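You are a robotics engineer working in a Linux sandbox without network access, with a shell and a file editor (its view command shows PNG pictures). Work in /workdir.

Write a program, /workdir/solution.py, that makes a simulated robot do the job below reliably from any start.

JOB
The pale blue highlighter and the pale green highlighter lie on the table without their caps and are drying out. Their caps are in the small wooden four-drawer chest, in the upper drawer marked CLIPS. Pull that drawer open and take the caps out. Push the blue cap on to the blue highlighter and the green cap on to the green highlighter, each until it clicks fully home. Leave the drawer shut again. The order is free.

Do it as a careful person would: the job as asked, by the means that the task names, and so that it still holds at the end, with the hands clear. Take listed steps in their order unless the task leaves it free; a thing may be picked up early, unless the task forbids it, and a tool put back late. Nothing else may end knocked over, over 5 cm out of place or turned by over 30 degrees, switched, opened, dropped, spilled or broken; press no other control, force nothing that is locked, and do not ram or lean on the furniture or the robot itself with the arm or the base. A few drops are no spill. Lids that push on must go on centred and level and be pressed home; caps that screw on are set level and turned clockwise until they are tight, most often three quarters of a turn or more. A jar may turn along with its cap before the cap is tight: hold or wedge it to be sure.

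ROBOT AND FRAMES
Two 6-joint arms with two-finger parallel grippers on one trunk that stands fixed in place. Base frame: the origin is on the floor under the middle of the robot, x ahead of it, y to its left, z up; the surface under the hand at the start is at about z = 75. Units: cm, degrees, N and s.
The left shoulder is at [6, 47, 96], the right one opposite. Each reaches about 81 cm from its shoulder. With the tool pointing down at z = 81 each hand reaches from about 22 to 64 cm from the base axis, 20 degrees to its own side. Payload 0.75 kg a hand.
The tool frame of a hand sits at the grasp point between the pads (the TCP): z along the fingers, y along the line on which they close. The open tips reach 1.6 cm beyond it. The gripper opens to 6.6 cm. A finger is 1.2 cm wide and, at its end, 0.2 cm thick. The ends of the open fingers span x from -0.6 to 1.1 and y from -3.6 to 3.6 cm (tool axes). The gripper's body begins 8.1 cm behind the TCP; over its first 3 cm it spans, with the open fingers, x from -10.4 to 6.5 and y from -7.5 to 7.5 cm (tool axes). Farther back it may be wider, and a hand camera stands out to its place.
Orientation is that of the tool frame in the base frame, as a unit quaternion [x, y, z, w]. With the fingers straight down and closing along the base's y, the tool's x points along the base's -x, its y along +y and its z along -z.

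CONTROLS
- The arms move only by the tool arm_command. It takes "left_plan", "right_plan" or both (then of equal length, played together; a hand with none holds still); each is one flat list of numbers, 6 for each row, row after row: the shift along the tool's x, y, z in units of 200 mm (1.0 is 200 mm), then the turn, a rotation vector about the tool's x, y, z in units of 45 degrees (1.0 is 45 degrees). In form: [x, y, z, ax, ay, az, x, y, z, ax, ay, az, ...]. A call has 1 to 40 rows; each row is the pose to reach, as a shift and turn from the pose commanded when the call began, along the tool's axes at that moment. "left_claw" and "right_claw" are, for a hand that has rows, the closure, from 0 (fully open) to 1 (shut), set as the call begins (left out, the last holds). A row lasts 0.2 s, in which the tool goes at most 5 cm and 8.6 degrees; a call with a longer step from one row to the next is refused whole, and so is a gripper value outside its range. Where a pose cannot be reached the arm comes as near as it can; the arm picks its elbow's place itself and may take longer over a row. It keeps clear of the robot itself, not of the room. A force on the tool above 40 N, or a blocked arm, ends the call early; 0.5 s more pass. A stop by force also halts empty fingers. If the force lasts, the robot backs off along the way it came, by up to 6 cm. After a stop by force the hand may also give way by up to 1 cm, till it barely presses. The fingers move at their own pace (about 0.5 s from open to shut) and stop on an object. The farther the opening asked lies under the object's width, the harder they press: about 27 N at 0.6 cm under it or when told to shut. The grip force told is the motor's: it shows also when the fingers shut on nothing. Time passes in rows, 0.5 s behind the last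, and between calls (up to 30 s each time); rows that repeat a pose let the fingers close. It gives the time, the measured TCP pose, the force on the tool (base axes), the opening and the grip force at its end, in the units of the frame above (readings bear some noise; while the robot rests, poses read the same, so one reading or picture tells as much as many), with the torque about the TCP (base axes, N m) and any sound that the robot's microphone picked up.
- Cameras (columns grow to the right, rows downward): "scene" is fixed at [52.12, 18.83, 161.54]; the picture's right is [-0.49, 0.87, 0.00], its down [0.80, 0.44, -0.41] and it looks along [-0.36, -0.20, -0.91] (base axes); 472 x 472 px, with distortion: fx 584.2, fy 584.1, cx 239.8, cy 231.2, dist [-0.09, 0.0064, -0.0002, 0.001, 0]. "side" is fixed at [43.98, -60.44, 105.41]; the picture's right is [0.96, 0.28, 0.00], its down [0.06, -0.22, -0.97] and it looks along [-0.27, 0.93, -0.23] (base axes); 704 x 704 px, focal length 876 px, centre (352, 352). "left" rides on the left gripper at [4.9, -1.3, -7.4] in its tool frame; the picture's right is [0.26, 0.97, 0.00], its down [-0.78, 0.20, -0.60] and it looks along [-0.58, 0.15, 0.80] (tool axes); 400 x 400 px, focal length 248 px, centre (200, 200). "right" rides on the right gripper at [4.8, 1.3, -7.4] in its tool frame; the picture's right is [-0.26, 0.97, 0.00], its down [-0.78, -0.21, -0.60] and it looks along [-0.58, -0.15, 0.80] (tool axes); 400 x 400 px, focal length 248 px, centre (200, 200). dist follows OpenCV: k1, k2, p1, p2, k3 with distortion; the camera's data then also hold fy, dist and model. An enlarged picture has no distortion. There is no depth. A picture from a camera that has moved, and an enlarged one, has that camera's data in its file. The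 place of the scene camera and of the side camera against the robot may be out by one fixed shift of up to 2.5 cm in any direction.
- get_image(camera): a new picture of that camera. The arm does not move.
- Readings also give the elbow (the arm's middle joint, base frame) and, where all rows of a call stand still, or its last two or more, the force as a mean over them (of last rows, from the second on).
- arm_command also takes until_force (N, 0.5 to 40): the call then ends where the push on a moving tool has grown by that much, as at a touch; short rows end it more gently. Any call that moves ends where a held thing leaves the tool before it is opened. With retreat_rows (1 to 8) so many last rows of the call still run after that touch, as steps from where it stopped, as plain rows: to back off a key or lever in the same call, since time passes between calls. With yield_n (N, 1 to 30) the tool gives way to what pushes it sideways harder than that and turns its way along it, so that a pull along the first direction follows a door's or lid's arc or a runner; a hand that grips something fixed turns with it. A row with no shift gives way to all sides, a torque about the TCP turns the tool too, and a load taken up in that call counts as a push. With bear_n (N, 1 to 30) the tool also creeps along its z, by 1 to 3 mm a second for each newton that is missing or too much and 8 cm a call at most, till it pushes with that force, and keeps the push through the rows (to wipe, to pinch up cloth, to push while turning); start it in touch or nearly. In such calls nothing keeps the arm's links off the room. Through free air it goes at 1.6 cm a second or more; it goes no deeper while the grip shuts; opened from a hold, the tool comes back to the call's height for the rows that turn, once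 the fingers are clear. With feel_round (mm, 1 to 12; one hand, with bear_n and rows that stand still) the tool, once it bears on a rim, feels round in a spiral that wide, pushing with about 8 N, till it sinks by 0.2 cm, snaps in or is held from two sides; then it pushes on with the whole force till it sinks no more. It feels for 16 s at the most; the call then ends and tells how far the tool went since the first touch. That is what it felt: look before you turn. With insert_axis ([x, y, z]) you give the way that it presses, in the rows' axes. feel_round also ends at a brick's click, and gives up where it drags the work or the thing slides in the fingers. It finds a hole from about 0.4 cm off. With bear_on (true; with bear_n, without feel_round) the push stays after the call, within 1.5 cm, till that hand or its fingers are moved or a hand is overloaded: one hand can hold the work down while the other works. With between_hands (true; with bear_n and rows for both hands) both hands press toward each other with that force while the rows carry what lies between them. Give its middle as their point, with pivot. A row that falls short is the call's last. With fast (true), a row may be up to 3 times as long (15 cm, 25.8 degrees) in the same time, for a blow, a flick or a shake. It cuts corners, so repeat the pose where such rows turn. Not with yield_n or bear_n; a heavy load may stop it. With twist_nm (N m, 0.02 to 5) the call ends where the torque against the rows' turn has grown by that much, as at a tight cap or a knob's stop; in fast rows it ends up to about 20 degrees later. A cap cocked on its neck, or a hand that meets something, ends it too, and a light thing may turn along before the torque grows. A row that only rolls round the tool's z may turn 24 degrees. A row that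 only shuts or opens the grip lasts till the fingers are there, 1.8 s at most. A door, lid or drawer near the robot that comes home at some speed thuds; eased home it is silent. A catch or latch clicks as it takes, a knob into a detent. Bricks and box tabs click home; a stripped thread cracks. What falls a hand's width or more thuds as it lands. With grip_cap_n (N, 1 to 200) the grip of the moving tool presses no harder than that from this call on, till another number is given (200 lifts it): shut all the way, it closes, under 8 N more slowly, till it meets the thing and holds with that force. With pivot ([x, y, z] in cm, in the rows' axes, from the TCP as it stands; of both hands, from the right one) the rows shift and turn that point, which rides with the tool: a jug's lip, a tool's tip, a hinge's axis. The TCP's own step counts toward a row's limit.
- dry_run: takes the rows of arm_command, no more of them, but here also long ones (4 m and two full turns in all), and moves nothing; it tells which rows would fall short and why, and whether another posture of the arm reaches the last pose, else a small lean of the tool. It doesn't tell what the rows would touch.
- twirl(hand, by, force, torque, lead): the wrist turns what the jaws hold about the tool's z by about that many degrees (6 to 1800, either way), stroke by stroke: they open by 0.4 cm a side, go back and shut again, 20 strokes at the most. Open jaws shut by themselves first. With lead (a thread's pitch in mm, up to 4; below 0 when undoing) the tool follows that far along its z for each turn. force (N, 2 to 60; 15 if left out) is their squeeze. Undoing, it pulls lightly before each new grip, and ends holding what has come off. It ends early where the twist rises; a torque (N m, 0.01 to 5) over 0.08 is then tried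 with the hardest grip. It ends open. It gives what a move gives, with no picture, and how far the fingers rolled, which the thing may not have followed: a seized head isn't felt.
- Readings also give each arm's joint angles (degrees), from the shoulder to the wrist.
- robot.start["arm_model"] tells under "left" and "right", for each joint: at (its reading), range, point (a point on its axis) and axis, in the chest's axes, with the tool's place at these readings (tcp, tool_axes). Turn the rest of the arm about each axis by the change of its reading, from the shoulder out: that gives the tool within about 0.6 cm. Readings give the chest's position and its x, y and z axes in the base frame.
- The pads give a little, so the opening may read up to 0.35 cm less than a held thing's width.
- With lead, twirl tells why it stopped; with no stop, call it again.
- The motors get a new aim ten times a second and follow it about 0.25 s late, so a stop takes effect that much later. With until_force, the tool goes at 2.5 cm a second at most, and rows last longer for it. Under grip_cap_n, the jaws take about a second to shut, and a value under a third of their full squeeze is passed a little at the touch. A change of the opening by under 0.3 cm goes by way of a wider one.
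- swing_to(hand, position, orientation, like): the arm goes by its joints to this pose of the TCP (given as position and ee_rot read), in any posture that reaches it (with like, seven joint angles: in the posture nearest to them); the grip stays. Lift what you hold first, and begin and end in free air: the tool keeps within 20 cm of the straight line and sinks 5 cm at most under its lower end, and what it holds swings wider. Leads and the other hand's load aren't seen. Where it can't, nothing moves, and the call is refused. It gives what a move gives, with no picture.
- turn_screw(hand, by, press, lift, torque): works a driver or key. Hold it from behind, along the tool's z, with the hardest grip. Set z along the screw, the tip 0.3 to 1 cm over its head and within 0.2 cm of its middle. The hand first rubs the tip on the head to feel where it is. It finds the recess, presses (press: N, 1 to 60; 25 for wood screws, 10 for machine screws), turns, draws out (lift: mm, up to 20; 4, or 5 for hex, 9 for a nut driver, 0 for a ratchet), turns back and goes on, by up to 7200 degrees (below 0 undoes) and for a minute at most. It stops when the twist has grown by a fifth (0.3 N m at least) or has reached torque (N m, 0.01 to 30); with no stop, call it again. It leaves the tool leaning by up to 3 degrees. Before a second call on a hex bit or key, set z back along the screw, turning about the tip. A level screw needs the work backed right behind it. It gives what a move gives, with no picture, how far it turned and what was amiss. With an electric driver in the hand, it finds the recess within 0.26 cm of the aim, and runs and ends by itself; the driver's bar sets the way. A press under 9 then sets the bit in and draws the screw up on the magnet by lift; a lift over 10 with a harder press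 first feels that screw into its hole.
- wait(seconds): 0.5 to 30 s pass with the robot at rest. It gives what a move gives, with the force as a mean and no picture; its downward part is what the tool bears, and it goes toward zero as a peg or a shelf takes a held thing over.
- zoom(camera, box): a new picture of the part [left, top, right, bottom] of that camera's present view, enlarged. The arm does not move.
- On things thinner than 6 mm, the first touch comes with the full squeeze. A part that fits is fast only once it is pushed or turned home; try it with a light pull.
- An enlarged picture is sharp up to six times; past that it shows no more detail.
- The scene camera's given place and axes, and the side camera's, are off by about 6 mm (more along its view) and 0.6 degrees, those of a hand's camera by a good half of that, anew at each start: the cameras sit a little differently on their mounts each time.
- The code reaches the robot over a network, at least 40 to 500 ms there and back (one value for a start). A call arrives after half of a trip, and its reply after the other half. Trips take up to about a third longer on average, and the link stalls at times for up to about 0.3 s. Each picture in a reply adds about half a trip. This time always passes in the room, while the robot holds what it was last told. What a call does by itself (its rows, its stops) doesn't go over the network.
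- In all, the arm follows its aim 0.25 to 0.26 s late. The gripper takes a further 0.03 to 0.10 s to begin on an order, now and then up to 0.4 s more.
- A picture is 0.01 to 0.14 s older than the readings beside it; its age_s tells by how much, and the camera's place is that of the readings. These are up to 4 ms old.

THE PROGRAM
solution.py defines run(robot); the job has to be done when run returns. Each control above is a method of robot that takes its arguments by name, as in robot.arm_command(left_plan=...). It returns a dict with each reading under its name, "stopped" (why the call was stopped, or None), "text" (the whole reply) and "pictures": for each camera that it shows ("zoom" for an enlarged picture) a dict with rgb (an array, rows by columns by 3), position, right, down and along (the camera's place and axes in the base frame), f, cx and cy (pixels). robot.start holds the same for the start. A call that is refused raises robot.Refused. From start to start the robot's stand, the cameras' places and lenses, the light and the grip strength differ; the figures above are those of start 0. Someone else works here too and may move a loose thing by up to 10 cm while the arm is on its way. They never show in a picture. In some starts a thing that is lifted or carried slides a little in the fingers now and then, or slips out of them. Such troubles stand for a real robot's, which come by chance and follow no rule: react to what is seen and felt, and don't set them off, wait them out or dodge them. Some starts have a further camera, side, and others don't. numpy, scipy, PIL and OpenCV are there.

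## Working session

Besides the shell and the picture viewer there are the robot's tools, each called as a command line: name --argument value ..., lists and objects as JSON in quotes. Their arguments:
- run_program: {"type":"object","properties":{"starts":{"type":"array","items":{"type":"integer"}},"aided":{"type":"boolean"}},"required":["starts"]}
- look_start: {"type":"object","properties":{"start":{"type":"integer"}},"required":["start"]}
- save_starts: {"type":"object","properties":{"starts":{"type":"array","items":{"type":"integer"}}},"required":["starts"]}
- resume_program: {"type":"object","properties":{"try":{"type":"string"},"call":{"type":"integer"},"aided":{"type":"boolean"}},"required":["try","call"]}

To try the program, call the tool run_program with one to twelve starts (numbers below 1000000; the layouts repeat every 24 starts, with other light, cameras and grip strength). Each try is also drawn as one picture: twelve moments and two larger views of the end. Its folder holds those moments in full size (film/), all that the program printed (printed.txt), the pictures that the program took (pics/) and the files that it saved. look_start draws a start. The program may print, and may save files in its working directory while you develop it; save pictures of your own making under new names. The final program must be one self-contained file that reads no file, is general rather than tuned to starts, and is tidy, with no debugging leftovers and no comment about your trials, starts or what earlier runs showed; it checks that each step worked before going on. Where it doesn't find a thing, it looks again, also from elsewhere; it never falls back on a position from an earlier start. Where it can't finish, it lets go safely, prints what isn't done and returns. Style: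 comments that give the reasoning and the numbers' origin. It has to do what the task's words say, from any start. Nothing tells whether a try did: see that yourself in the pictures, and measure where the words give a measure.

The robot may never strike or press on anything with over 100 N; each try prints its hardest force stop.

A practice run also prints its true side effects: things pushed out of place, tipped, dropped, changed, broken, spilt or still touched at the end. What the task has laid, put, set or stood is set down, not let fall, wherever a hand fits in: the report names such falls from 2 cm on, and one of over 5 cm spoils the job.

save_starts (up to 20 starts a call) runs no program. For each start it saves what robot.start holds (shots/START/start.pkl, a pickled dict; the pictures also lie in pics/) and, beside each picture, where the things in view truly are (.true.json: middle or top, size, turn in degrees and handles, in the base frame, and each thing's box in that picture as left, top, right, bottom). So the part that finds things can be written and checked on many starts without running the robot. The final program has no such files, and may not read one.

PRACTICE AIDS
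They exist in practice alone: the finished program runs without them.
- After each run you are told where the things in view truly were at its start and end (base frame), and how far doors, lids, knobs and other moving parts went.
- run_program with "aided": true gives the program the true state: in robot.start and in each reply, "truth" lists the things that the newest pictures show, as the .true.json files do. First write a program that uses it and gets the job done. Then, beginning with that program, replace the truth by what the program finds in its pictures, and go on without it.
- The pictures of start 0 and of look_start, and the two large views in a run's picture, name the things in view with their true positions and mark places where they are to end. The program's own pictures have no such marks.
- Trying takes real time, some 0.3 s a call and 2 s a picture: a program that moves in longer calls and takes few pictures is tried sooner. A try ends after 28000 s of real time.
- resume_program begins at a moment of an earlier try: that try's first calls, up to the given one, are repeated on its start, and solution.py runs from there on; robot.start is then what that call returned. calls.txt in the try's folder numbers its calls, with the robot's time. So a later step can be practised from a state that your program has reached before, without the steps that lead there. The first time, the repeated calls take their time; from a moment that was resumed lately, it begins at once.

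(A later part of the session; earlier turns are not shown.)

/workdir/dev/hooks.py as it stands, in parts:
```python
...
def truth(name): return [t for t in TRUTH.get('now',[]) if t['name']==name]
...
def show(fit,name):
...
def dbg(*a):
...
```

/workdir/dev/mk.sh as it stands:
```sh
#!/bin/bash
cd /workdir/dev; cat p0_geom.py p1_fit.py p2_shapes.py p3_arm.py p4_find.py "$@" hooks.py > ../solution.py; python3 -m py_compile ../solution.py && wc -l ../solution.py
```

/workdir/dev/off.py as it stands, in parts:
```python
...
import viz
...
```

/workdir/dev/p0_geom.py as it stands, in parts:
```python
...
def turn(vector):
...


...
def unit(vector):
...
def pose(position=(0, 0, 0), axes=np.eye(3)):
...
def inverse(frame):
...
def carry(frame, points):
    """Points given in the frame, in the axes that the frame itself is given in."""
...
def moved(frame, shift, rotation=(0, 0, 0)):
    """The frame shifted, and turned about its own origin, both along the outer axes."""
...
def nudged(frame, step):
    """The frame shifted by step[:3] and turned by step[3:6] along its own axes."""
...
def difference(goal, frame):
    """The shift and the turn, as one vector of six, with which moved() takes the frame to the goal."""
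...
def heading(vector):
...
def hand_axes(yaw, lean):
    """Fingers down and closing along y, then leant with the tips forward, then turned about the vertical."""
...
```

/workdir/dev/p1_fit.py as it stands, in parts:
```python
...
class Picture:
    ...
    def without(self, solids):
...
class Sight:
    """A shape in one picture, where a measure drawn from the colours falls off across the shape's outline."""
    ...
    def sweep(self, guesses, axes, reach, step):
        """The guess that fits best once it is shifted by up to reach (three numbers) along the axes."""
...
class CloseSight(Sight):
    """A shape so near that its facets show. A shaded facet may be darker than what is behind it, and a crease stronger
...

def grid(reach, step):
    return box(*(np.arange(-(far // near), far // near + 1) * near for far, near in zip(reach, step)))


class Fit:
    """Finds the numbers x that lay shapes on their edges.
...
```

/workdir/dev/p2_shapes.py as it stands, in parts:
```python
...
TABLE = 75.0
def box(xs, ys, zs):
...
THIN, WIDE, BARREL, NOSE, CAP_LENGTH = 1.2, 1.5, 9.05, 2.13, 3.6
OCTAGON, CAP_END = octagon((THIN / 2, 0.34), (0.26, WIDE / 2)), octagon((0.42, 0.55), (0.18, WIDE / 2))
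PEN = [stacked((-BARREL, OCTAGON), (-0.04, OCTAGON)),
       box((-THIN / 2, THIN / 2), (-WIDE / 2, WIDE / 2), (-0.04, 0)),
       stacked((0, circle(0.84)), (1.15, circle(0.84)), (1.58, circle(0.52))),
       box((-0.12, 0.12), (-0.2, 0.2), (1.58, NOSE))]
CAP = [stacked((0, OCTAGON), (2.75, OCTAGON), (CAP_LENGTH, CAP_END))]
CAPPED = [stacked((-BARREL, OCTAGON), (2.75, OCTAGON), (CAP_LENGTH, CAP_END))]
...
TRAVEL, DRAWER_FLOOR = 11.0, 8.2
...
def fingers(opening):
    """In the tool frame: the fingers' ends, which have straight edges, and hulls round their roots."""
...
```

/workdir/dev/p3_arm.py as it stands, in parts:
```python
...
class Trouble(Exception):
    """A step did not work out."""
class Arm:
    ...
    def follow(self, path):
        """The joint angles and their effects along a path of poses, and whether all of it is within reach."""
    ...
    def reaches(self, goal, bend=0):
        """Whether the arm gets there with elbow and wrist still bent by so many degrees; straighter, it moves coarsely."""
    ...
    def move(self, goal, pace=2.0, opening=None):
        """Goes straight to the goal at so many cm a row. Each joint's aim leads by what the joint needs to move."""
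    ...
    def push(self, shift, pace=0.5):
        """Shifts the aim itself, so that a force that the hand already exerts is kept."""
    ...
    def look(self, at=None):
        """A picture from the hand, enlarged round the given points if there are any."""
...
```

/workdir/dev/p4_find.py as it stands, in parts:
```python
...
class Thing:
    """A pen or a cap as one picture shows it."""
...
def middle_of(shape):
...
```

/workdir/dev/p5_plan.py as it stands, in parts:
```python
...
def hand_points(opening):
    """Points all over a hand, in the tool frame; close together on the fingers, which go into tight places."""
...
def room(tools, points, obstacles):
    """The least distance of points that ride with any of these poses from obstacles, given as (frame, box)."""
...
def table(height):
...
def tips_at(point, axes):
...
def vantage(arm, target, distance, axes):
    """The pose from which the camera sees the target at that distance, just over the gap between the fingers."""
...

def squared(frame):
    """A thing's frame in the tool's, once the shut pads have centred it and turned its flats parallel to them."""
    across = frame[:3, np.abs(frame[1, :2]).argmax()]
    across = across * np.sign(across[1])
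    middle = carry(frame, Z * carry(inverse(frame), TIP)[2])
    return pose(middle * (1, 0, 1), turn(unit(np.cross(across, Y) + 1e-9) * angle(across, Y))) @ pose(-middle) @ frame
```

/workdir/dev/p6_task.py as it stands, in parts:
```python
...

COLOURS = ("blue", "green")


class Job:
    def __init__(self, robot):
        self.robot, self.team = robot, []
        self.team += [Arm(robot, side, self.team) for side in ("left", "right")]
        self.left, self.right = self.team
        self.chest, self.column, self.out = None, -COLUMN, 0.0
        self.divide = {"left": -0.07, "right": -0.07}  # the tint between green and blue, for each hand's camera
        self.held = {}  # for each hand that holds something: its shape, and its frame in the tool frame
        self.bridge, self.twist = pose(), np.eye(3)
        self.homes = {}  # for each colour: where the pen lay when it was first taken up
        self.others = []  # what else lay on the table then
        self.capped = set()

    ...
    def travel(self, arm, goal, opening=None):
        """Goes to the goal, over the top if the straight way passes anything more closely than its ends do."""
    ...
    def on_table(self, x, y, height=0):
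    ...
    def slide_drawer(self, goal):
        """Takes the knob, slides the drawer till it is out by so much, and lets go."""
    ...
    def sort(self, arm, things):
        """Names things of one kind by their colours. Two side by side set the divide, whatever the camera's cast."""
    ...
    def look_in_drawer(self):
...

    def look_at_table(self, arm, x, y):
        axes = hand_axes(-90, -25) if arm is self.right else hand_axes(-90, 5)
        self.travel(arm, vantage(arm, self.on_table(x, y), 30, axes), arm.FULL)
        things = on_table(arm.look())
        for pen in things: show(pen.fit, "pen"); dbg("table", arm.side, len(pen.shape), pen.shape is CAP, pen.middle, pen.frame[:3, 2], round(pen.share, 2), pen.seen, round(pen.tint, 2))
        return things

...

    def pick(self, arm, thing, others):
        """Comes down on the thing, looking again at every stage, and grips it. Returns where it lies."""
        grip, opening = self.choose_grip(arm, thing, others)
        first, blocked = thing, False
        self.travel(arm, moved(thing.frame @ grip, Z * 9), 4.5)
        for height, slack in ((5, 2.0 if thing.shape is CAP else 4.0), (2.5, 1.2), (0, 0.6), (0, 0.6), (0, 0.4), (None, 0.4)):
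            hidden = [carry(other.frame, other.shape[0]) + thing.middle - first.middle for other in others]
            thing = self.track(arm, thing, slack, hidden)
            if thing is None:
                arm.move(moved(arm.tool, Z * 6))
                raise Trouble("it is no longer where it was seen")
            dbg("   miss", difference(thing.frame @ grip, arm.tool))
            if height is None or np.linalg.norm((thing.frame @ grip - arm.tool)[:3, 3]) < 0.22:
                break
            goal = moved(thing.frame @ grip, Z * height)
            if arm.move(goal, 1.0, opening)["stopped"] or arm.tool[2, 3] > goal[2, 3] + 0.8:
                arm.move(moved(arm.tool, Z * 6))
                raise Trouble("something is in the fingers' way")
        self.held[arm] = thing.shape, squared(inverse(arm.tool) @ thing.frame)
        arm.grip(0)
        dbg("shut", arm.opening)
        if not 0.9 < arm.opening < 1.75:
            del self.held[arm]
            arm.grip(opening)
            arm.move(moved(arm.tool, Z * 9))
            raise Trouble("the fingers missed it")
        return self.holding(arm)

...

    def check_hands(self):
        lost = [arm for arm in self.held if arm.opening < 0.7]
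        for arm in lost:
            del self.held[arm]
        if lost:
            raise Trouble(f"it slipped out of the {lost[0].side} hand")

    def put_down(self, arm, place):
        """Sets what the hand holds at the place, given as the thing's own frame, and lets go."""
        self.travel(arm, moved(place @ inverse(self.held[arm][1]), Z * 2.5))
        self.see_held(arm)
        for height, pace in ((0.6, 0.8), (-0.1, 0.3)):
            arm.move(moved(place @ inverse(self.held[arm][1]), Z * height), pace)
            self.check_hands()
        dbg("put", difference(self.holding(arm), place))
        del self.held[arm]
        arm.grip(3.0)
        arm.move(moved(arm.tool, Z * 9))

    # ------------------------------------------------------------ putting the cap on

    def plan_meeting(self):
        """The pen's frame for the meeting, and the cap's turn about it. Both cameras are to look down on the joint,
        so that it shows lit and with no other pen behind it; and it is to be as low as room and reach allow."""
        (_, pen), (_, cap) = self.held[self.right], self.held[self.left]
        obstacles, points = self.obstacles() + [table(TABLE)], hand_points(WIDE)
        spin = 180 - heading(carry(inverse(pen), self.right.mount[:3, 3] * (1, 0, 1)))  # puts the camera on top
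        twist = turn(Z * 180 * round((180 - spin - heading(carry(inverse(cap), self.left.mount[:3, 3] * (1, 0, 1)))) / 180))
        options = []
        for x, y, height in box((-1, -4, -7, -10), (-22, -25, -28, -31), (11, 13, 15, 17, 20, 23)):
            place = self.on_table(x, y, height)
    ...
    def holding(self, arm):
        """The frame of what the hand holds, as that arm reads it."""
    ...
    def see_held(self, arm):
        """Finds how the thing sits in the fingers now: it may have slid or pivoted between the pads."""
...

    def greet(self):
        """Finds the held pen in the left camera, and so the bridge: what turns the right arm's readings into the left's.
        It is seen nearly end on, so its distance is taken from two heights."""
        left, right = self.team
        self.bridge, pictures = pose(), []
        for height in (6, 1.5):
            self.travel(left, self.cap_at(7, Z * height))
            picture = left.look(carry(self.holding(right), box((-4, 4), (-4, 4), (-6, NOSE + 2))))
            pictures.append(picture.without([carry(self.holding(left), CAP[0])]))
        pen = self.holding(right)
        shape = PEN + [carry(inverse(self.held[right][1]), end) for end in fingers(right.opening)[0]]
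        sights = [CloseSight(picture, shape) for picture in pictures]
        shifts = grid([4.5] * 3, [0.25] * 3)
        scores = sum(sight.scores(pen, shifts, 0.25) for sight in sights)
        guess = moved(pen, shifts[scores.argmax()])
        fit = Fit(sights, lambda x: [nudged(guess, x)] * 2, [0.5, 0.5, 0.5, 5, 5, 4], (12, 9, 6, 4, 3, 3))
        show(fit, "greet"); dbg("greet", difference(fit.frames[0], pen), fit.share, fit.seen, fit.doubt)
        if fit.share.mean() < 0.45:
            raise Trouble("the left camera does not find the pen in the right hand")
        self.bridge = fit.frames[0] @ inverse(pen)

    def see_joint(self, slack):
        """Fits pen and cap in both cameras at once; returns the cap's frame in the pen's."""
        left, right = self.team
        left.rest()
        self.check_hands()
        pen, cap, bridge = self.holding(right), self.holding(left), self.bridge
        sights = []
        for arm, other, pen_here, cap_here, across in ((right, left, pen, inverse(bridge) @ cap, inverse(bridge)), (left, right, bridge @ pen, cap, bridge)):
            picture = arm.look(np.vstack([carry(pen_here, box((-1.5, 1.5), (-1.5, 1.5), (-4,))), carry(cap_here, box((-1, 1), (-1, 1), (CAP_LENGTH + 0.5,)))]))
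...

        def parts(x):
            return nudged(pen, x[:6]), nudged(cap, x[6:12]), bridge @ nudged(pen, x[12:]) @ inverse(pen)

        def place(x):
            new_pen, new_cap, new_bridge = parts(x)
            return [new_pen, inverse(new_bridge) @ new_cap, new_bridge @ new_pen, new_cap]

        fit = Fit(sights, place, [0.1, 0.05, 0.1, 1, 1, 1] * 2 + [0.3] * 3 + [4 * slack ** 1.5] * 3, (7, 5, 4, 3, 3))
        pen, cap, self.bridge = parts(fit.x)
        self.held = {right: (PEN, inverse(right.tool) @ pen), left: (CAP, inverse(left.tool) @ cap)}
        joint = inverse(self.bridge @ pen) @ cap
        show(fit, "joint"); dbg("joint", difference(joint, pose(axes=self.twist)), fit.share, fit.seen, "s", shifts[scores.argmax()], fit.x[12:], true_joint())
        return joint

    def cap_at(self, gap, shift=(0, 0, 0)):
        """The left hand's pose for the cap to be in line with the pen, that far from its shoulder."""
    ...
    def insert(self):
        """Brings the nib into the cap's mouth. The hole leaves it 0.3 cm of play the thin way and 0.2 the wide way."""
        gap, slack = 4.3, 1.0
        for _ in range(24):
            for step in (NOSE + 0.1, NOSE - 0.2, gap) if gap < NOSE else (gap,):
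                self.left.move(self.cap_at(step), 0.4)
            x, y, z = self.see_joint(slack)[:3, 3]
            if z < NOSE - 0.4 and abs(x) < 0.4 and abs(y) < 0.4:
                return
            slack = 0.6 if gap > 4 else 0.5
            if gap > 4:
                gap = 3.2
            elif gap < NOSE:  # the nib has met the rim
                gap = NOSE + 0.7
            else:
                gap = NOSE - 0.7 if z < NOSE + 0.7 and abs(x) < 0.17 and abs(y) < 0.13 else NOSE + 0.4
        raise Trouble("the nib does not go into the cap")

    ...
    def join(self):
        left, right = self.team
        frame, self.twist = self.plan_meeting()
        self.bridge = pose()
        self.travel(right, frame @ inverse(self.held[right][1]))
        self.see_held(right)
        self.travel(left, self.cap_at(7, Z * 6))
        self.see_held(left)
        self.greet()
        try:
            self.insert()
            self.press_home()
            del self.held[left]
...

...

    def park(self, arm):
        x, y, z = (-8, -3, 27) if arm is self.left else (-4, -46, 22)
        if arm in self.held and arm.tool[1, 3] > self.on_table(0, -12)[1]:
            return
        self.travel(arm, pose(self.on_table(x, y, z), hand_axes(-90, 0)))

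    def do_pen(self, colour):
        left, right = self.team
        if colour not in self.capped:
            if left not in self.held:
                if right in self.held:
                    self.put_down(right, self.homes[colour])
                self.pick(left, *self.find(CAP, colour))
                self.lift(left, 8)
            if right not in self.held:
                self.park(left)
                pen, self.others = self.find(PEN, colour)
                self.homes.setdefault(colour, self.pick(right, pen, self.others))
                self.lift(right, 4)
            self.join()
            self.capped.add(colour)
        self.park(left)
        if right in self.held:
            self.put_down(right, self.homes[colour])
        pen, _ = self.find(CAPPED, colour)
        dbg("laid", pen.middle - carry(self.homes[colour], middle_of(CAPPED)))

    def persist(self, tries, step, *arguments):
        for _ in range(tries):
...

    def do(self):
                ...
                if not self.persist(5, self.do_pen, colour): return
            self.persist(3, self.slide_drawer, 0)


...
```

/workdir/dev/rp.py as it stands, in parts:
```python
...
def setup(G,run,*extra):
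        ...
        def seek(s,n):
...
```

View /workdir/pics/m.png

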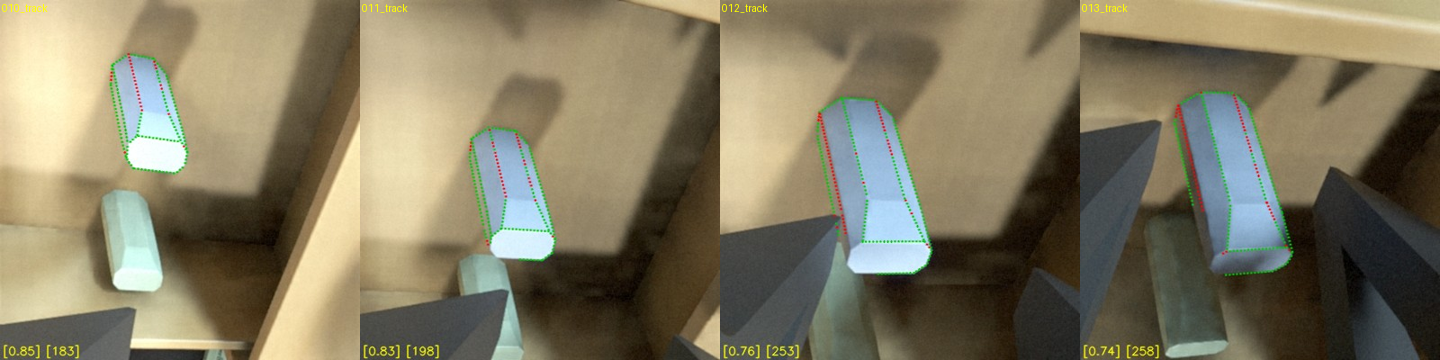

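```bash
cd /workdir/dev && cp p6_task.py old_p6_b.py && python3 - <<'EOF'
s=open('p6_task.py').read()
def between(a,b,new):
    global s
    i=s.index(a); k=s.index(b,i); s=s[:i]+new+s[k:]
def rep(a,b):
    global s
    assert s.count(a)==1,(a,s.count(a)); s=s.replace(a,b)
rep("""        self.others = []  # what else lay on the table then
""","""        self.others = []  # what else was on the table at the last look
        self.origins = {}  # for each hand: where it took up what it holds
        self.strays = {}  # for each colour whose cap has left the drawer: where on the table to look for it first
""")
between("    def look_at_table","    def pick(",'''    def look_at_table(self, arm, place):
        other = self.team[arm is self.left]
        self.park(other)
        self.travel(arm, vantage(arm, place, 30, hand_axes(-90, -25 if arm is self.right else 5)), arm.FULL)
        things = on_table(arm.look())
        for pen in things: show(pen.fit, "pen"); dbg("table", arm.side, len(pen.shape), pen.shape is CAP, pen.middle, pen.frame[:3, 2], round(pen.share, 2), pen.seen, round(pen.tint, 2))
        return things

    def examine(self, arm, cap):
        """The cap in an enlarged picture, which tells its ends apart and on which facet it lies; or None."""
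        sight = CloseSight(arm.look(cap.middle + box(*[(-2.3, 2.3)] * 3)), CAP)
        middle, tried = pose(middle_of(CAP)), []
        for flip in (0, 180):
            for facet in FACETS:
                axes = cap.frame[:3, :3] @ turn(X * flip) @ turn(Z * facet)
                guesses = [pose(cap.middle, turn(Z * yaw) @ axes) @ inverse(middle) for yaw in range(-40, 41, 5)]
                guess = sight.sweep(guesses, toward(sight.picture, cap.middle), (0.4, 0.4, 2), (0.08, 0.08, 1))
                tried.append(Thing(sight, guess, [1, 1, 1, 3, 3, 3], 0.15))
        best = max(tried, key=lambda thing: thing.share)
        show(best.fit, "examine"); dbg("examine", best.middle, best.frame[:3, 2], np.array([thing.share for thing in tried]), [(t["centre"], t["yaw"], t["tilt"]) for t in truth("highlighter cap")])
        return best if best.share > 0.6 else None

    def views(self, shape, colour):
        """Looks into the drawer and over the table, place by place, and yields the arm and what it has seen."""
        left, right = self.team
        places = [self.on_table(x, y) for x, y in ((-0.5, -26), (-8, -26), (6, -26), (-3, -40), (-6, -16), (-3, -54), (-8, -6), (-8, 6))]
        if shape is CAP:
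            places = [self.strays[colour], None] + places if self.strays.get(colour) is not None else [None] + places
        for place in places:
            if place is None:
                yield left, self.look_in_drawer()
                continue
            arm = left if carry(inverse(self.chest), place)[1] > -14 else right
            self.put_back(arm)
            if arm is left and self.out > 1:
                self.slide_drawer(0)  # it hides that part of the table
            yield arm, self.look_at_table(arm, place)

    def find(self, shape, colour):
        """The thing of that shape and colour, and what else lies near it."""
        for arm, things in self.views(shape, colour):
            found = self.sort(arm, [thing for thing in things if thing.shape is shape and thing.share > 0.8]).get(colour)
            others = [thing for thing in things if thing is not found]
            if found and found.middle[2] < TABLE + DRAWER_FLOOR / 2:
                self.others = others
                if shape is CAP:
                    self.strays[colour] = found.middle
            if found and shape is CAP and not upright(found.frame):
                found = self.examine(arm, found)
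            if found:
                return found, others
        raise Trouble(f"the {colour} {'cap' if shape is CAP else 'highlighter'} was not found")

    def choose_grip(self, arm, shape, frame, others, for_joining):
        """The hand's pose in the thing's frame, and the opening, that leave the most room on the way down; or None."""
        obstacles = self.obstacles() + [(other.frame, np.vstack(other.shape)) for other in others]
        obstacles.append(table(carry(frame, np.vstack(shape))[:, 2].min() - 1))
        options = []
        for tool, width, worth, what in grips(shape, frame, for_joining):
            for opening in width + np.array([1.9, 1.3, 0.8]):
                free = room([moved(tool, Z * up) for up in (0, 1.5, 3, 6)], hand_points(opening), obstacles)
                if free > 0.05:
                    options.append((worth + min(free, 0.6) + 0.12 * (opening - width), tool, opening, (what, round(free, 2))))
                if free > 0.6:
                    break
        for _, tool, opening, what in sorted(options, key=lambda option: -option[0])[:40]:
            if arm.reaches(tool, 10) and arm.reaches(moved(tool, Z * 9)):
                dbg("grip", arm.side, what, opening)
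                return inverse(frame) @ tool, opening
        return None

    def fetch(self, arm, shape, colour):
        """Takes up a cap or a pen in the grip that the joining needs."""
        for _ in range(3):
            thing, others = self.find(shape, colour)
            grip = self.choose_grip(arm, shape, thing.frame, others, True)
            if grip:
                return self.pick(arm, thing, others, *grip)
            self.rearrange(arm, thing, others, colour)
        raise Trouble("it cannot be taken in the right grip")

    def rearrange(self, taker, thing, others, colour):
        """Lays a thing that has come to lie awkwardly where the taker can get it, with whichever hand can do so."""
        pens = [(home, np.vstack(CAPPED)) for key, home in self.homes.items() if key != colour or thing.shape is CAP]
        obstacles = self.obstacles() + pens + [(other.frame, np.vstack(other.shape)) for other in self.others]
        spots = sorted(box((-7, -4, -1, 2, 5), range(-36, -15, 3), range(0, 360, 30)), key=lambda spot: np.hypot(spot[0], spot[1] + 24))
        for helper in (self.right, self.left):
            grip = self.choose_grip(helper, thing.shape, thing.frame, others, False)
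            for x, y, yaw in spots if grip else ():
                place = moved(pose(thing.middle), self.on_table(x, y, THIN / 2) - thing.middle, Z * yaw) @ pose(-thing.middle) @ thing.frame
                if (room([place], spread_over(thing.shape), obstacles) > 2.5 and room([place @ grip[0]], hand_points(4), obstacles) > 1
                        and helper.reaches(place @ grip[0], 10) and self.choose_grip(taker, thing.shape, place, self.others, True)):
                    dbg("station", x, y, yaw)
                    self.put_back(helper)
                    self.pick(helper, thing, others, *grip)
                    self.put_down(helper, place @ grip[0] @ self.held[helper][1])
                    if thing.shape is CAP:
                        self.strays[colour] = self.on_table(x, y)
                    return
        if self.out < 1 or thing.middle[2] > TABLE + DRAWER_FLOOR / 2:
            raise Trouble("there is no room for the fingers")
        self.put_back(self.left)
        self.slide_drawer(0)

    def track(self, arm, thing, slack, hidden=()):
        """The thing found anew within slack of where it was; or None."""
        picture = arm.look(carry(thing.frame, np.vstack(thing.shape))[:, None] + box(*[(-slack - 0.5, slack + 0.5)] * 3)).without(hidden)
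        sight = CloseSight(picture, CAP) if thing.shape is CAP else Sight(picture, thing.shape, brightness, 0.02)
        middle = pose(middle_of(thing.shape))
        guesses = [moved(thing.frame @ middle, 0, Z * yaw) @ inverse(middle) for yaw in (-4, 0, 4)]
        step = max(0.08, slack / 25)
        guess = sight.sweep(guesses, toward(picture, thing.middle), (slack, slack, min(slack, 2)), (step, step, max(0.3, slack / 6)))
        thing = Thing(sight, guess, [1, 1, 1, 2, 2, 4] if thing.shape is CAP else [1, 1, 1, 3, 3, 0.1], 0.3)
        show(thing.fit, "track"); dbg("track", thing.middle, round(thing.share, 2), thing.seen, round(thing.tint, 2))
        return thing if thing.share > (0.55 if thing.shape is CAP else 0.8) else None

''')
rep('''    def pick(self, arm, thing, others):
        """Comes down on the thing, looking again at every stage, and grips it. Returns where it lies."""
        grip, opening = self.choose_grip(arm, thing, others)
        first, blocked = thing, False
        self.travel(arm, moved(thing.frame @ grip, Z * 9), 4.5)
        for height, slack in ((5, 2.0 if thing.shape is CAP else 4.0),''','''    def pick(self, arm, thing, others, grip, opening):
        """Comes down on the thing, looking again at every stage, grips it and lifts it clear."""
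        first, inside = thing, thing.middle[2] > TABLE + DRAWER_FLOOR / 2
        if not inside:
            self.park(self.team[arm is self.left])
        self.travel(arm, moved(thing.frame @ grip, Z * 9), max(opening, 4.5))
        for height, slack in ((5, 2.0 if inside else 4.0),''')
between("        if not 0.9 < arm.opening < 1.75:","    def check_hands",'''        if not 0.9 < arm.opening < opening - 0.5:
            del self.held[arm]
            arm.grip(opening)
            arm.move(moved(arm.tool, Z * 9))
            raise Trouble("the fingers missed it")
        self.origins[arm] = self.holding(arm)
        arm.move(moved(arm.tool, Z * (7 if inside else 3)), 1.0)
        self.check_hands()

''')
between("    def put_down","    # ------------------------------------------------------------ putting the cap on",'''    def put_down(self, arm, place):
        """Lowers what the hand holds at the place, given as the thing's own frame, till it rests, and lets go."""
        self.park(self.team[arm is self.left])
        self.travel(arm, moved(place @ inverse(self.held[arm][1]), Z * 3.5))
        self.see_held(arm)
        arm.move(moved(place @ inverse(self.held[arm][1]), Z * 2), 0.8)
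        top = arm.tool[2, 3]
        for depth in np.arange(0.6, 5, 0.6):  # the arm gives 1 cm to 5 N, so the touch shows as a lag, and is light
            arm.push(-Z * 0.6, 0.3)
            self.check_hands()
            if top - arm.tool[2, 3] < depth - 0.5:
                break
        dbg("put", depth, difference(self.holding(arm), place))
        arm.push(Z * 0.5)
        del self.held[arm]
        arm.grip(arm.opening + 1.5)
        arm.move(moved(arm.tool, Z * 9))

    def put_back(self, arm):
        if arm in self.held:
            self.put_down(arm, self.origins[arm])

''')
between("    def greet(self","    def see_joint",'''    def greet(self):
        """Finds the held pen in the left camera, and so the bridge: what turns the right arm's readings into the left's.
        The pen is seen nearly end on, so the fingers round it help to tell how far off it is."""
        left, right = self.team
        pen = self.holding(right)
        picture = left.look(carry(pen, box((-4, 4), (-4, 4), (-6, NOSE + 2)))).without([carry(self.holding(left), CAP[0])])
        ends, roots = ([carry(inverse(self.held[right][1]), solid) for solid in part] for part in fingers(right.opening))
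        sight = CloseSight(picture, PEN + ends)
        guess = sight.sweep([pen], toward(picture, pen[:3, 3]), (4, 4, 3), (0.2, 0.2, 1.5))
        axes = toward(picture, guess[:3, 3])
        guess = moved(guess, axes[:, 2] * ((pen - guess)[:3, 3] @ axes[:, 2]))
        guess = sight.sweep([nudged(guess, np.r_[0, 0, 0, lean]) for lean in grid((6, 6, 4), (3, 3, 4))], axes, (0.45, 0.45, 4), (0.09, 0.09, 0.5))
        sight = CloseSight(picture.without([carry(guess, root) for root in roots]), PEN + ends)
        fit = Fit([sight], lambda x: [nudged(guess, x)], [0.5, 0.5, 0.5, 3, 3, 3], (6, 4, 3, 3))
        show(fit, "greet"); dbg("greet", difference(fit.frames[0], pen), fit.share, fit.seen)
        if fit.share[0] < 0.5:
            raise Trouble("the left camera does not find the pen in the right hand")
        self.bridge = fit.frames[0] @ inverse(pen)

''')
rep("[4 * slack ** 1.5] * 3","[min(4 * slack ** 1.5, 3)] * 3")
between("        gap, slack = 4.3, 1.0","            for step in (NOSE",'''        # The right camera sees the cap only from near by; while the bridge is rough, it is safer under the nib.
        axis = (self.bridge @ self.holding(self.right))[:3, 2]
        self.left.move(self.cap_at(3.9, 1.3 * unit(axis * axis[2] - Z)), 1.0)
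        self.see_joint(1.7)
        gap, slack = 3.3, 0.7
        for _ in range(16):
''')
rep("""            slack = 0.6 if gap > 4 else 0.5
            if gap > 4:
                gap = 3.2
            elif gap < NOSE:""","""            slack = 0.5
            if gap < NOSE:""")
rep("self.travel(left, self.cap_at(7, Z * 6))","self.travel(left, self.cap_at(7, Z * 4))")
between("    def park(","    def persist",'''    def park(self, arm):
        """Takes the arm off the part of the table where the pens lie, if it is there."""
        side = carry(inverse(self.chest), arm.tool[:3, 3])[1]
        if side < -8 if arm is self.left else side > -44:
            x, y, z = (-8, -3, 24) if arm is self.left else (-4, -50, 18)
            self.travel(arm, pose(self.on_table(x, y, z), hand_axes(-90, 0)))

    def do_pen(self, colour):
        left, right = self.team
        while colour not in self.capped:
            if right not in self.held and (left in self.held or colour not in self.strays):
                self.fetch(right, PEN, colour)
                self.homes.setdefault(colour, self.origins[right])
            elif left not in self.held:
                try:
                    self.fetch(left, CAP, colour)
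                finally:
                    self.strays.setdefault(colour, None)
            else:
                self.join()
                self.capped.add(colour)
        if right in self.held:
            self.put_down(right, self.homes[colour] if not TEST else moved(self.homes[colour], (0, -9, 0) if colour == "blue" else (0, 0, 0), Z * 50 * (colour == "green")))
        pen, _ = self.find(CAPPED, colour)
        dbg("laid", pen.middle - carry(self.homes[colour], middle_of(CAPPED)))

''')
rep("""            self.persist(3, self.slide_drawer, 0)""","""            if self.out > 0.3:
                self.persist(3, self.slide_drawer, 0)""")
s=s.replace('COLOURS = ("blue", "green")','COLOURS = ("blue", "green")\nTEST = True')
open('p6_task.py','w').write(s)

s=open('p5_plan.py').read()
between("def squared(","    middle = carry(frame, Z",'''def upright(frame):
    return abs(frame[2, 2]) > 0.7


def spread_over(shape):
    return box(*np.linspace(np.vstack(shape).min(0), np.vstack(shape).max(0), 5).T)


def grips(shape, frame, for_joining):
    """Ways to take a thing, each as the hand's pose, the width between the pads, and how good it is in itself.

    For the joining, the nib or the mouth goes to the camera's side of the fingers, where it can be seen.
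    """
    ahead = frame[:3, 2] * (-1 if shape is CAP else 1)
    point = carry(frame, Z * (CAP_LENGTH / 2 if shape is CAP else -1.6 if for_joining else -3))
    if upright(frame):
        for spin, lean, roll in box(range(0, 360, 90), (20, 15, 25), (0, -7, 7, -13, 13, -18, 18)):
            axes = frame[:3, :3] @ turn(X * 180 * (frame[2, 2] > 0)) @ turn(Z * spin)
            # Held a little off its middle, a cap close to a wall leaves the fingers more room.
            tool = tips_at(point + 0.15 * axes[:, 0], axes @ turn(X * roll) @ turn(-Y * lean))
            yield tool, WIDE, 0.2 * tool[1, 0] - 0.2 * (spin % 180 > 0) - 0.006 * abs(roll) - 0.004 * abs(lean - 20), (spin, lean, roll)
        return
    # Any more upright than this over a cap, and the two cameras would meet before cap and pen do.
    leans = (0, 15, -15, 30, -30) if not for_joining else (37,) if shape is CAP else (30, 20)
    spins = (0,) if for_joining else (0, 180, 25, -25, 155, 205) + (90, 270) * (shape is CAP)
    for spin, lean, roll in box(spins, leans, (0, -10, 10, -20, 20)):
        axes = turn(Z * (heading(ahead) + spin)) @ turn(X * roll) @ turn(-Y * lean) @ np.diag([1.0, -1.0, -1.0])
        worth = -0.01 * abs(roll) - 0.004 * abs(lean - leans[0]) - 0.3 * abs(np.sin(np.radians(spin))) ** 0.5
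        yield tips_at(point - Z * (0.2 - 0.02 * abs(roll)), axes), CAP_LENGTH if spin % 180 == 90 else WIDE, worth, (spin, lean, roll)


def squared(frame):
    """A thing's frame in the tool's, once the shut pads have centred it and turned its flats parallel to them."""
    normals = np.array([frame[:3, :3] @ turn(Z * facet)[:, 0] for facet in FACETS] + [frame[:3, 2]])
    across = normals[np.abs(normals[:, 1]).argmax()]
    across = across * np.sign(across[1])
''')
open('p5_plan.py','w').write(s)
s=open('p2_shapes.py').read()
rep("PEN = [stacked","FACETS = (0, 40, 90, -40)  # the ways in which the octagon's pairs of flats face\nPEN = [stacked")
open('p2_shapes.py','w').write(s)
s=open('p1_fit.py').read()
rep("def grid(reach",'''def toward(picture, point):
    """Axes across and along the line of sight to the point."""
    ray = unit(point - picture.frame[:3, 3])
    across = unit(np.cross(picture.frame[:3, 1], ray))
    return np.column_stack([across, np.cross(ray, across), ray])


def grid(reach''')
open('p1_fit.py','w').write(s)
EOF
./mk.sh p5_plan.py p6_task.py; cat > t24.py <<'EOF'
from rp import *
import time
G=globals(); j,rb,log=setup(G,'020_start4'); rb.seek(82)
G['dbg']=lambda *a:None
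class T:
    def __init__(s,shape,f): s.shape=shape; s.frame=f; s.middle=carry(f,middle_of(shape))
for cx,cy in((38.5,21.7),(33.5,16.7),(43.5,16.7),(38.5,11.7)):
    j.chest=pose((cx,cy,75)); j.out=11
    j.others=[T(PEN,pose((cx+x,cy-26+3.45,75.6),turn(Z*90)@turn(Y*90))) for x in(-5.5,4.5)]
    res=[]; t0=time.time()
    for x in(-9,-6,-3,0,3,6):
        row=''
        for y in range(-36,-14,3):
            ok=''
            for yaw in range(0,360,45):
                f=pose(j.on_table(x,y,.6),turn(Z*yaw)@turn(Y*90))@pose(-Z*1.8)
                if room([f],spread_over(CAP),[(o.frame,np.vstack(o.shape)) for o in j.others]+j.obstacles())>2.5 and j.choose_grip(j.left,CAP,f,j.others,True): ok+=str(yaw//45)
            row+=f'{ok:>6}|'
        print(cx,cy,x,row)
    print(time.time()-t0)
EOF
python3 t24.py
```

```text
1473 ../solution.py
38.5 21.7 -9     12|      |      |      |      |      |      |     6|
38.5 21.7 -6    123|      |      |      |      |      |      |    56|
38.5 21.7 -3    234|      |      |      |      |      |      |      |
38.5 21.7 0     23|    23|     2|      |      |      |    45|      |
38.5 21.7 3     23|      |      |      |      |      |      |      |
38.5 21.7 6       |      |      |      |      |      |      |      |
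17.268187999725342
33.5 16.7 -9     12|      |      |      |      |      |      |      |
33.5 16.7 -6      2|      |      |      |      |      |      |      |
33.5 16.7 -3      2|      |      |      |      |      |      |      |
33.5 16.7 0       |    23|     2|      |      |      |     4|      |
33.5 16.7 3       |      |      |      |      |      |      |      |
33.5 16.7 6       |      |      |      |      |      |      |      |
18.77432131767273
43.5 16.7 -9     23|      |      |      |      |      |     5|    45|
43.5 16.7 -6       |      |      |      |      |      |      |     5|
43.5 16.7 -3       |      |      |      |      |      |      |      |
43.5 16.7 0       |      |     2|      |      |      |      |      |
43.5 16.7 3       |      |      |      |      |      |      |      |
43.5 16.7 6       |      |      |      |      |      |      |      |
21.920595169067383
38.5 11.7 -9       |      |      |      |      |      |      |      |
38.5 11.7 -6       |      |      |      |      |      |      |      |
38.5 11.7 -3       |      |      |      |      |      |      |      |
38.5 11.7 0       |      |      |      |      |      |      |      |
38.5 11.7 3       |      |      |      |      |      |      |      |
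38.5 11.7 6       |      |      |      |      |      |      |      |
20.956515789031982
```

```bash
cd /workdir/dev && cat > t24.py <<'EOF'
from rp import *
import time
G=globals(); j,rb,log=setup(G,'020_start4'); rb.seek(82)
D=G['dbg']; G['dbg']=lambda *a:None
class T:
    def __init__(s,shape,f): s.shape=shape; s.frame=f; s.middle=carry(f,middle_of(shape))
for cx,cy in((33.5,16.7),(43.5,16.7),(38.5,11.7)):
    j.chest=pose((cx,cy,75)); j.out=0; G['dbg']=lambda *a:None
    j.others=[T(PEN,pose((cx+x,cy-26+3.45,75.6),turn(Z*90)@turn(Y*90))) for x in(-5.5,4.5)]
    res=[]; t0=time.time()
    for x in(-11,-8,-5,-1):
        row=''
        for y in range(-24,-2,3):
            ok=''
            for yaw in range(0,360,45):
                f=pose(j.on_table(x,y,.6),turn(Z*yaw)@turn(Y*90))@pose(-Z*1.8)
                if room([f],spread_over(CAP),[(o.frame,np.vstack(o.shape)) for o in j.others]+j.obstacles())>2.5 and j.choose_grip(j.left,CAP,f,j.others,True): ok+=str(yaw//45)+('' if j.choose_grip(j.right,CAP,f,j.others,False) else "'")
            row+=f'{ok:>8}|'
        print(cx,cy,x,row)
    G['dbg']=D
    f=pose((30,0,75.6),turn(Z*90)@turn(Y*90))
    j.held={j.left:(CAP,inverse(next(grips(CAP,f,True))[0])@f), j.right:(PEN,inverse(next(grips(PEN,f,True))[0])@f)}
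    j.left.tool=pose((30,10,95),hand_axes(-90,20)); j.left.joints=j.left.follow([j.left.tool]*5)[0][-1][0]
    try: j.plan_meeting()
    except Trouble as e: print(e)
    print(time.time()-t0)
EOF
python3 t24.py
```

```text
33.5 16.7 -11         |       0|        |        |        |        |        |        |
33.5 16.7 -8         |        |        |        |        |       6|       6|       2|
33.5 16.7 -5         |        |        |        |        |       6|       6|        |
33.5 16.7 -1         |        |        |        |        |        |        |        |
81 meet [-10. -31. 15. 10. 15. 5.]
22.341240167617798
43.5 16.7 -11       12|       2|       2|      23|      23|    2356|    2356|    2356|
43.5 16.7 -8         |        |        |    2345|    2345|   23456|   23456|  23'456|
43.5 16.7 -5         |        |        |     345|     345|       3|       6|        |
43.5 16.7 -1         |        |      34|        |        |        |        |        |
81 meet [-10. -22. 11. 0. 25. 5.]
90.66938424110413
38.5 11.7 -11       12|       2|       2|       2|       2|       2|      26|      26|
38.5 11.7 -8         |        |        |        |        |       2|      26|      26|
38.5 11.7 -5         |        |        |      34|      34|       3|        |        |
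38.5 11.7 -1         |        |      34|        |        |        |        |        |
81 meet [-10. -22. 11. 0. 35. 5.]
47.80631875991821
```

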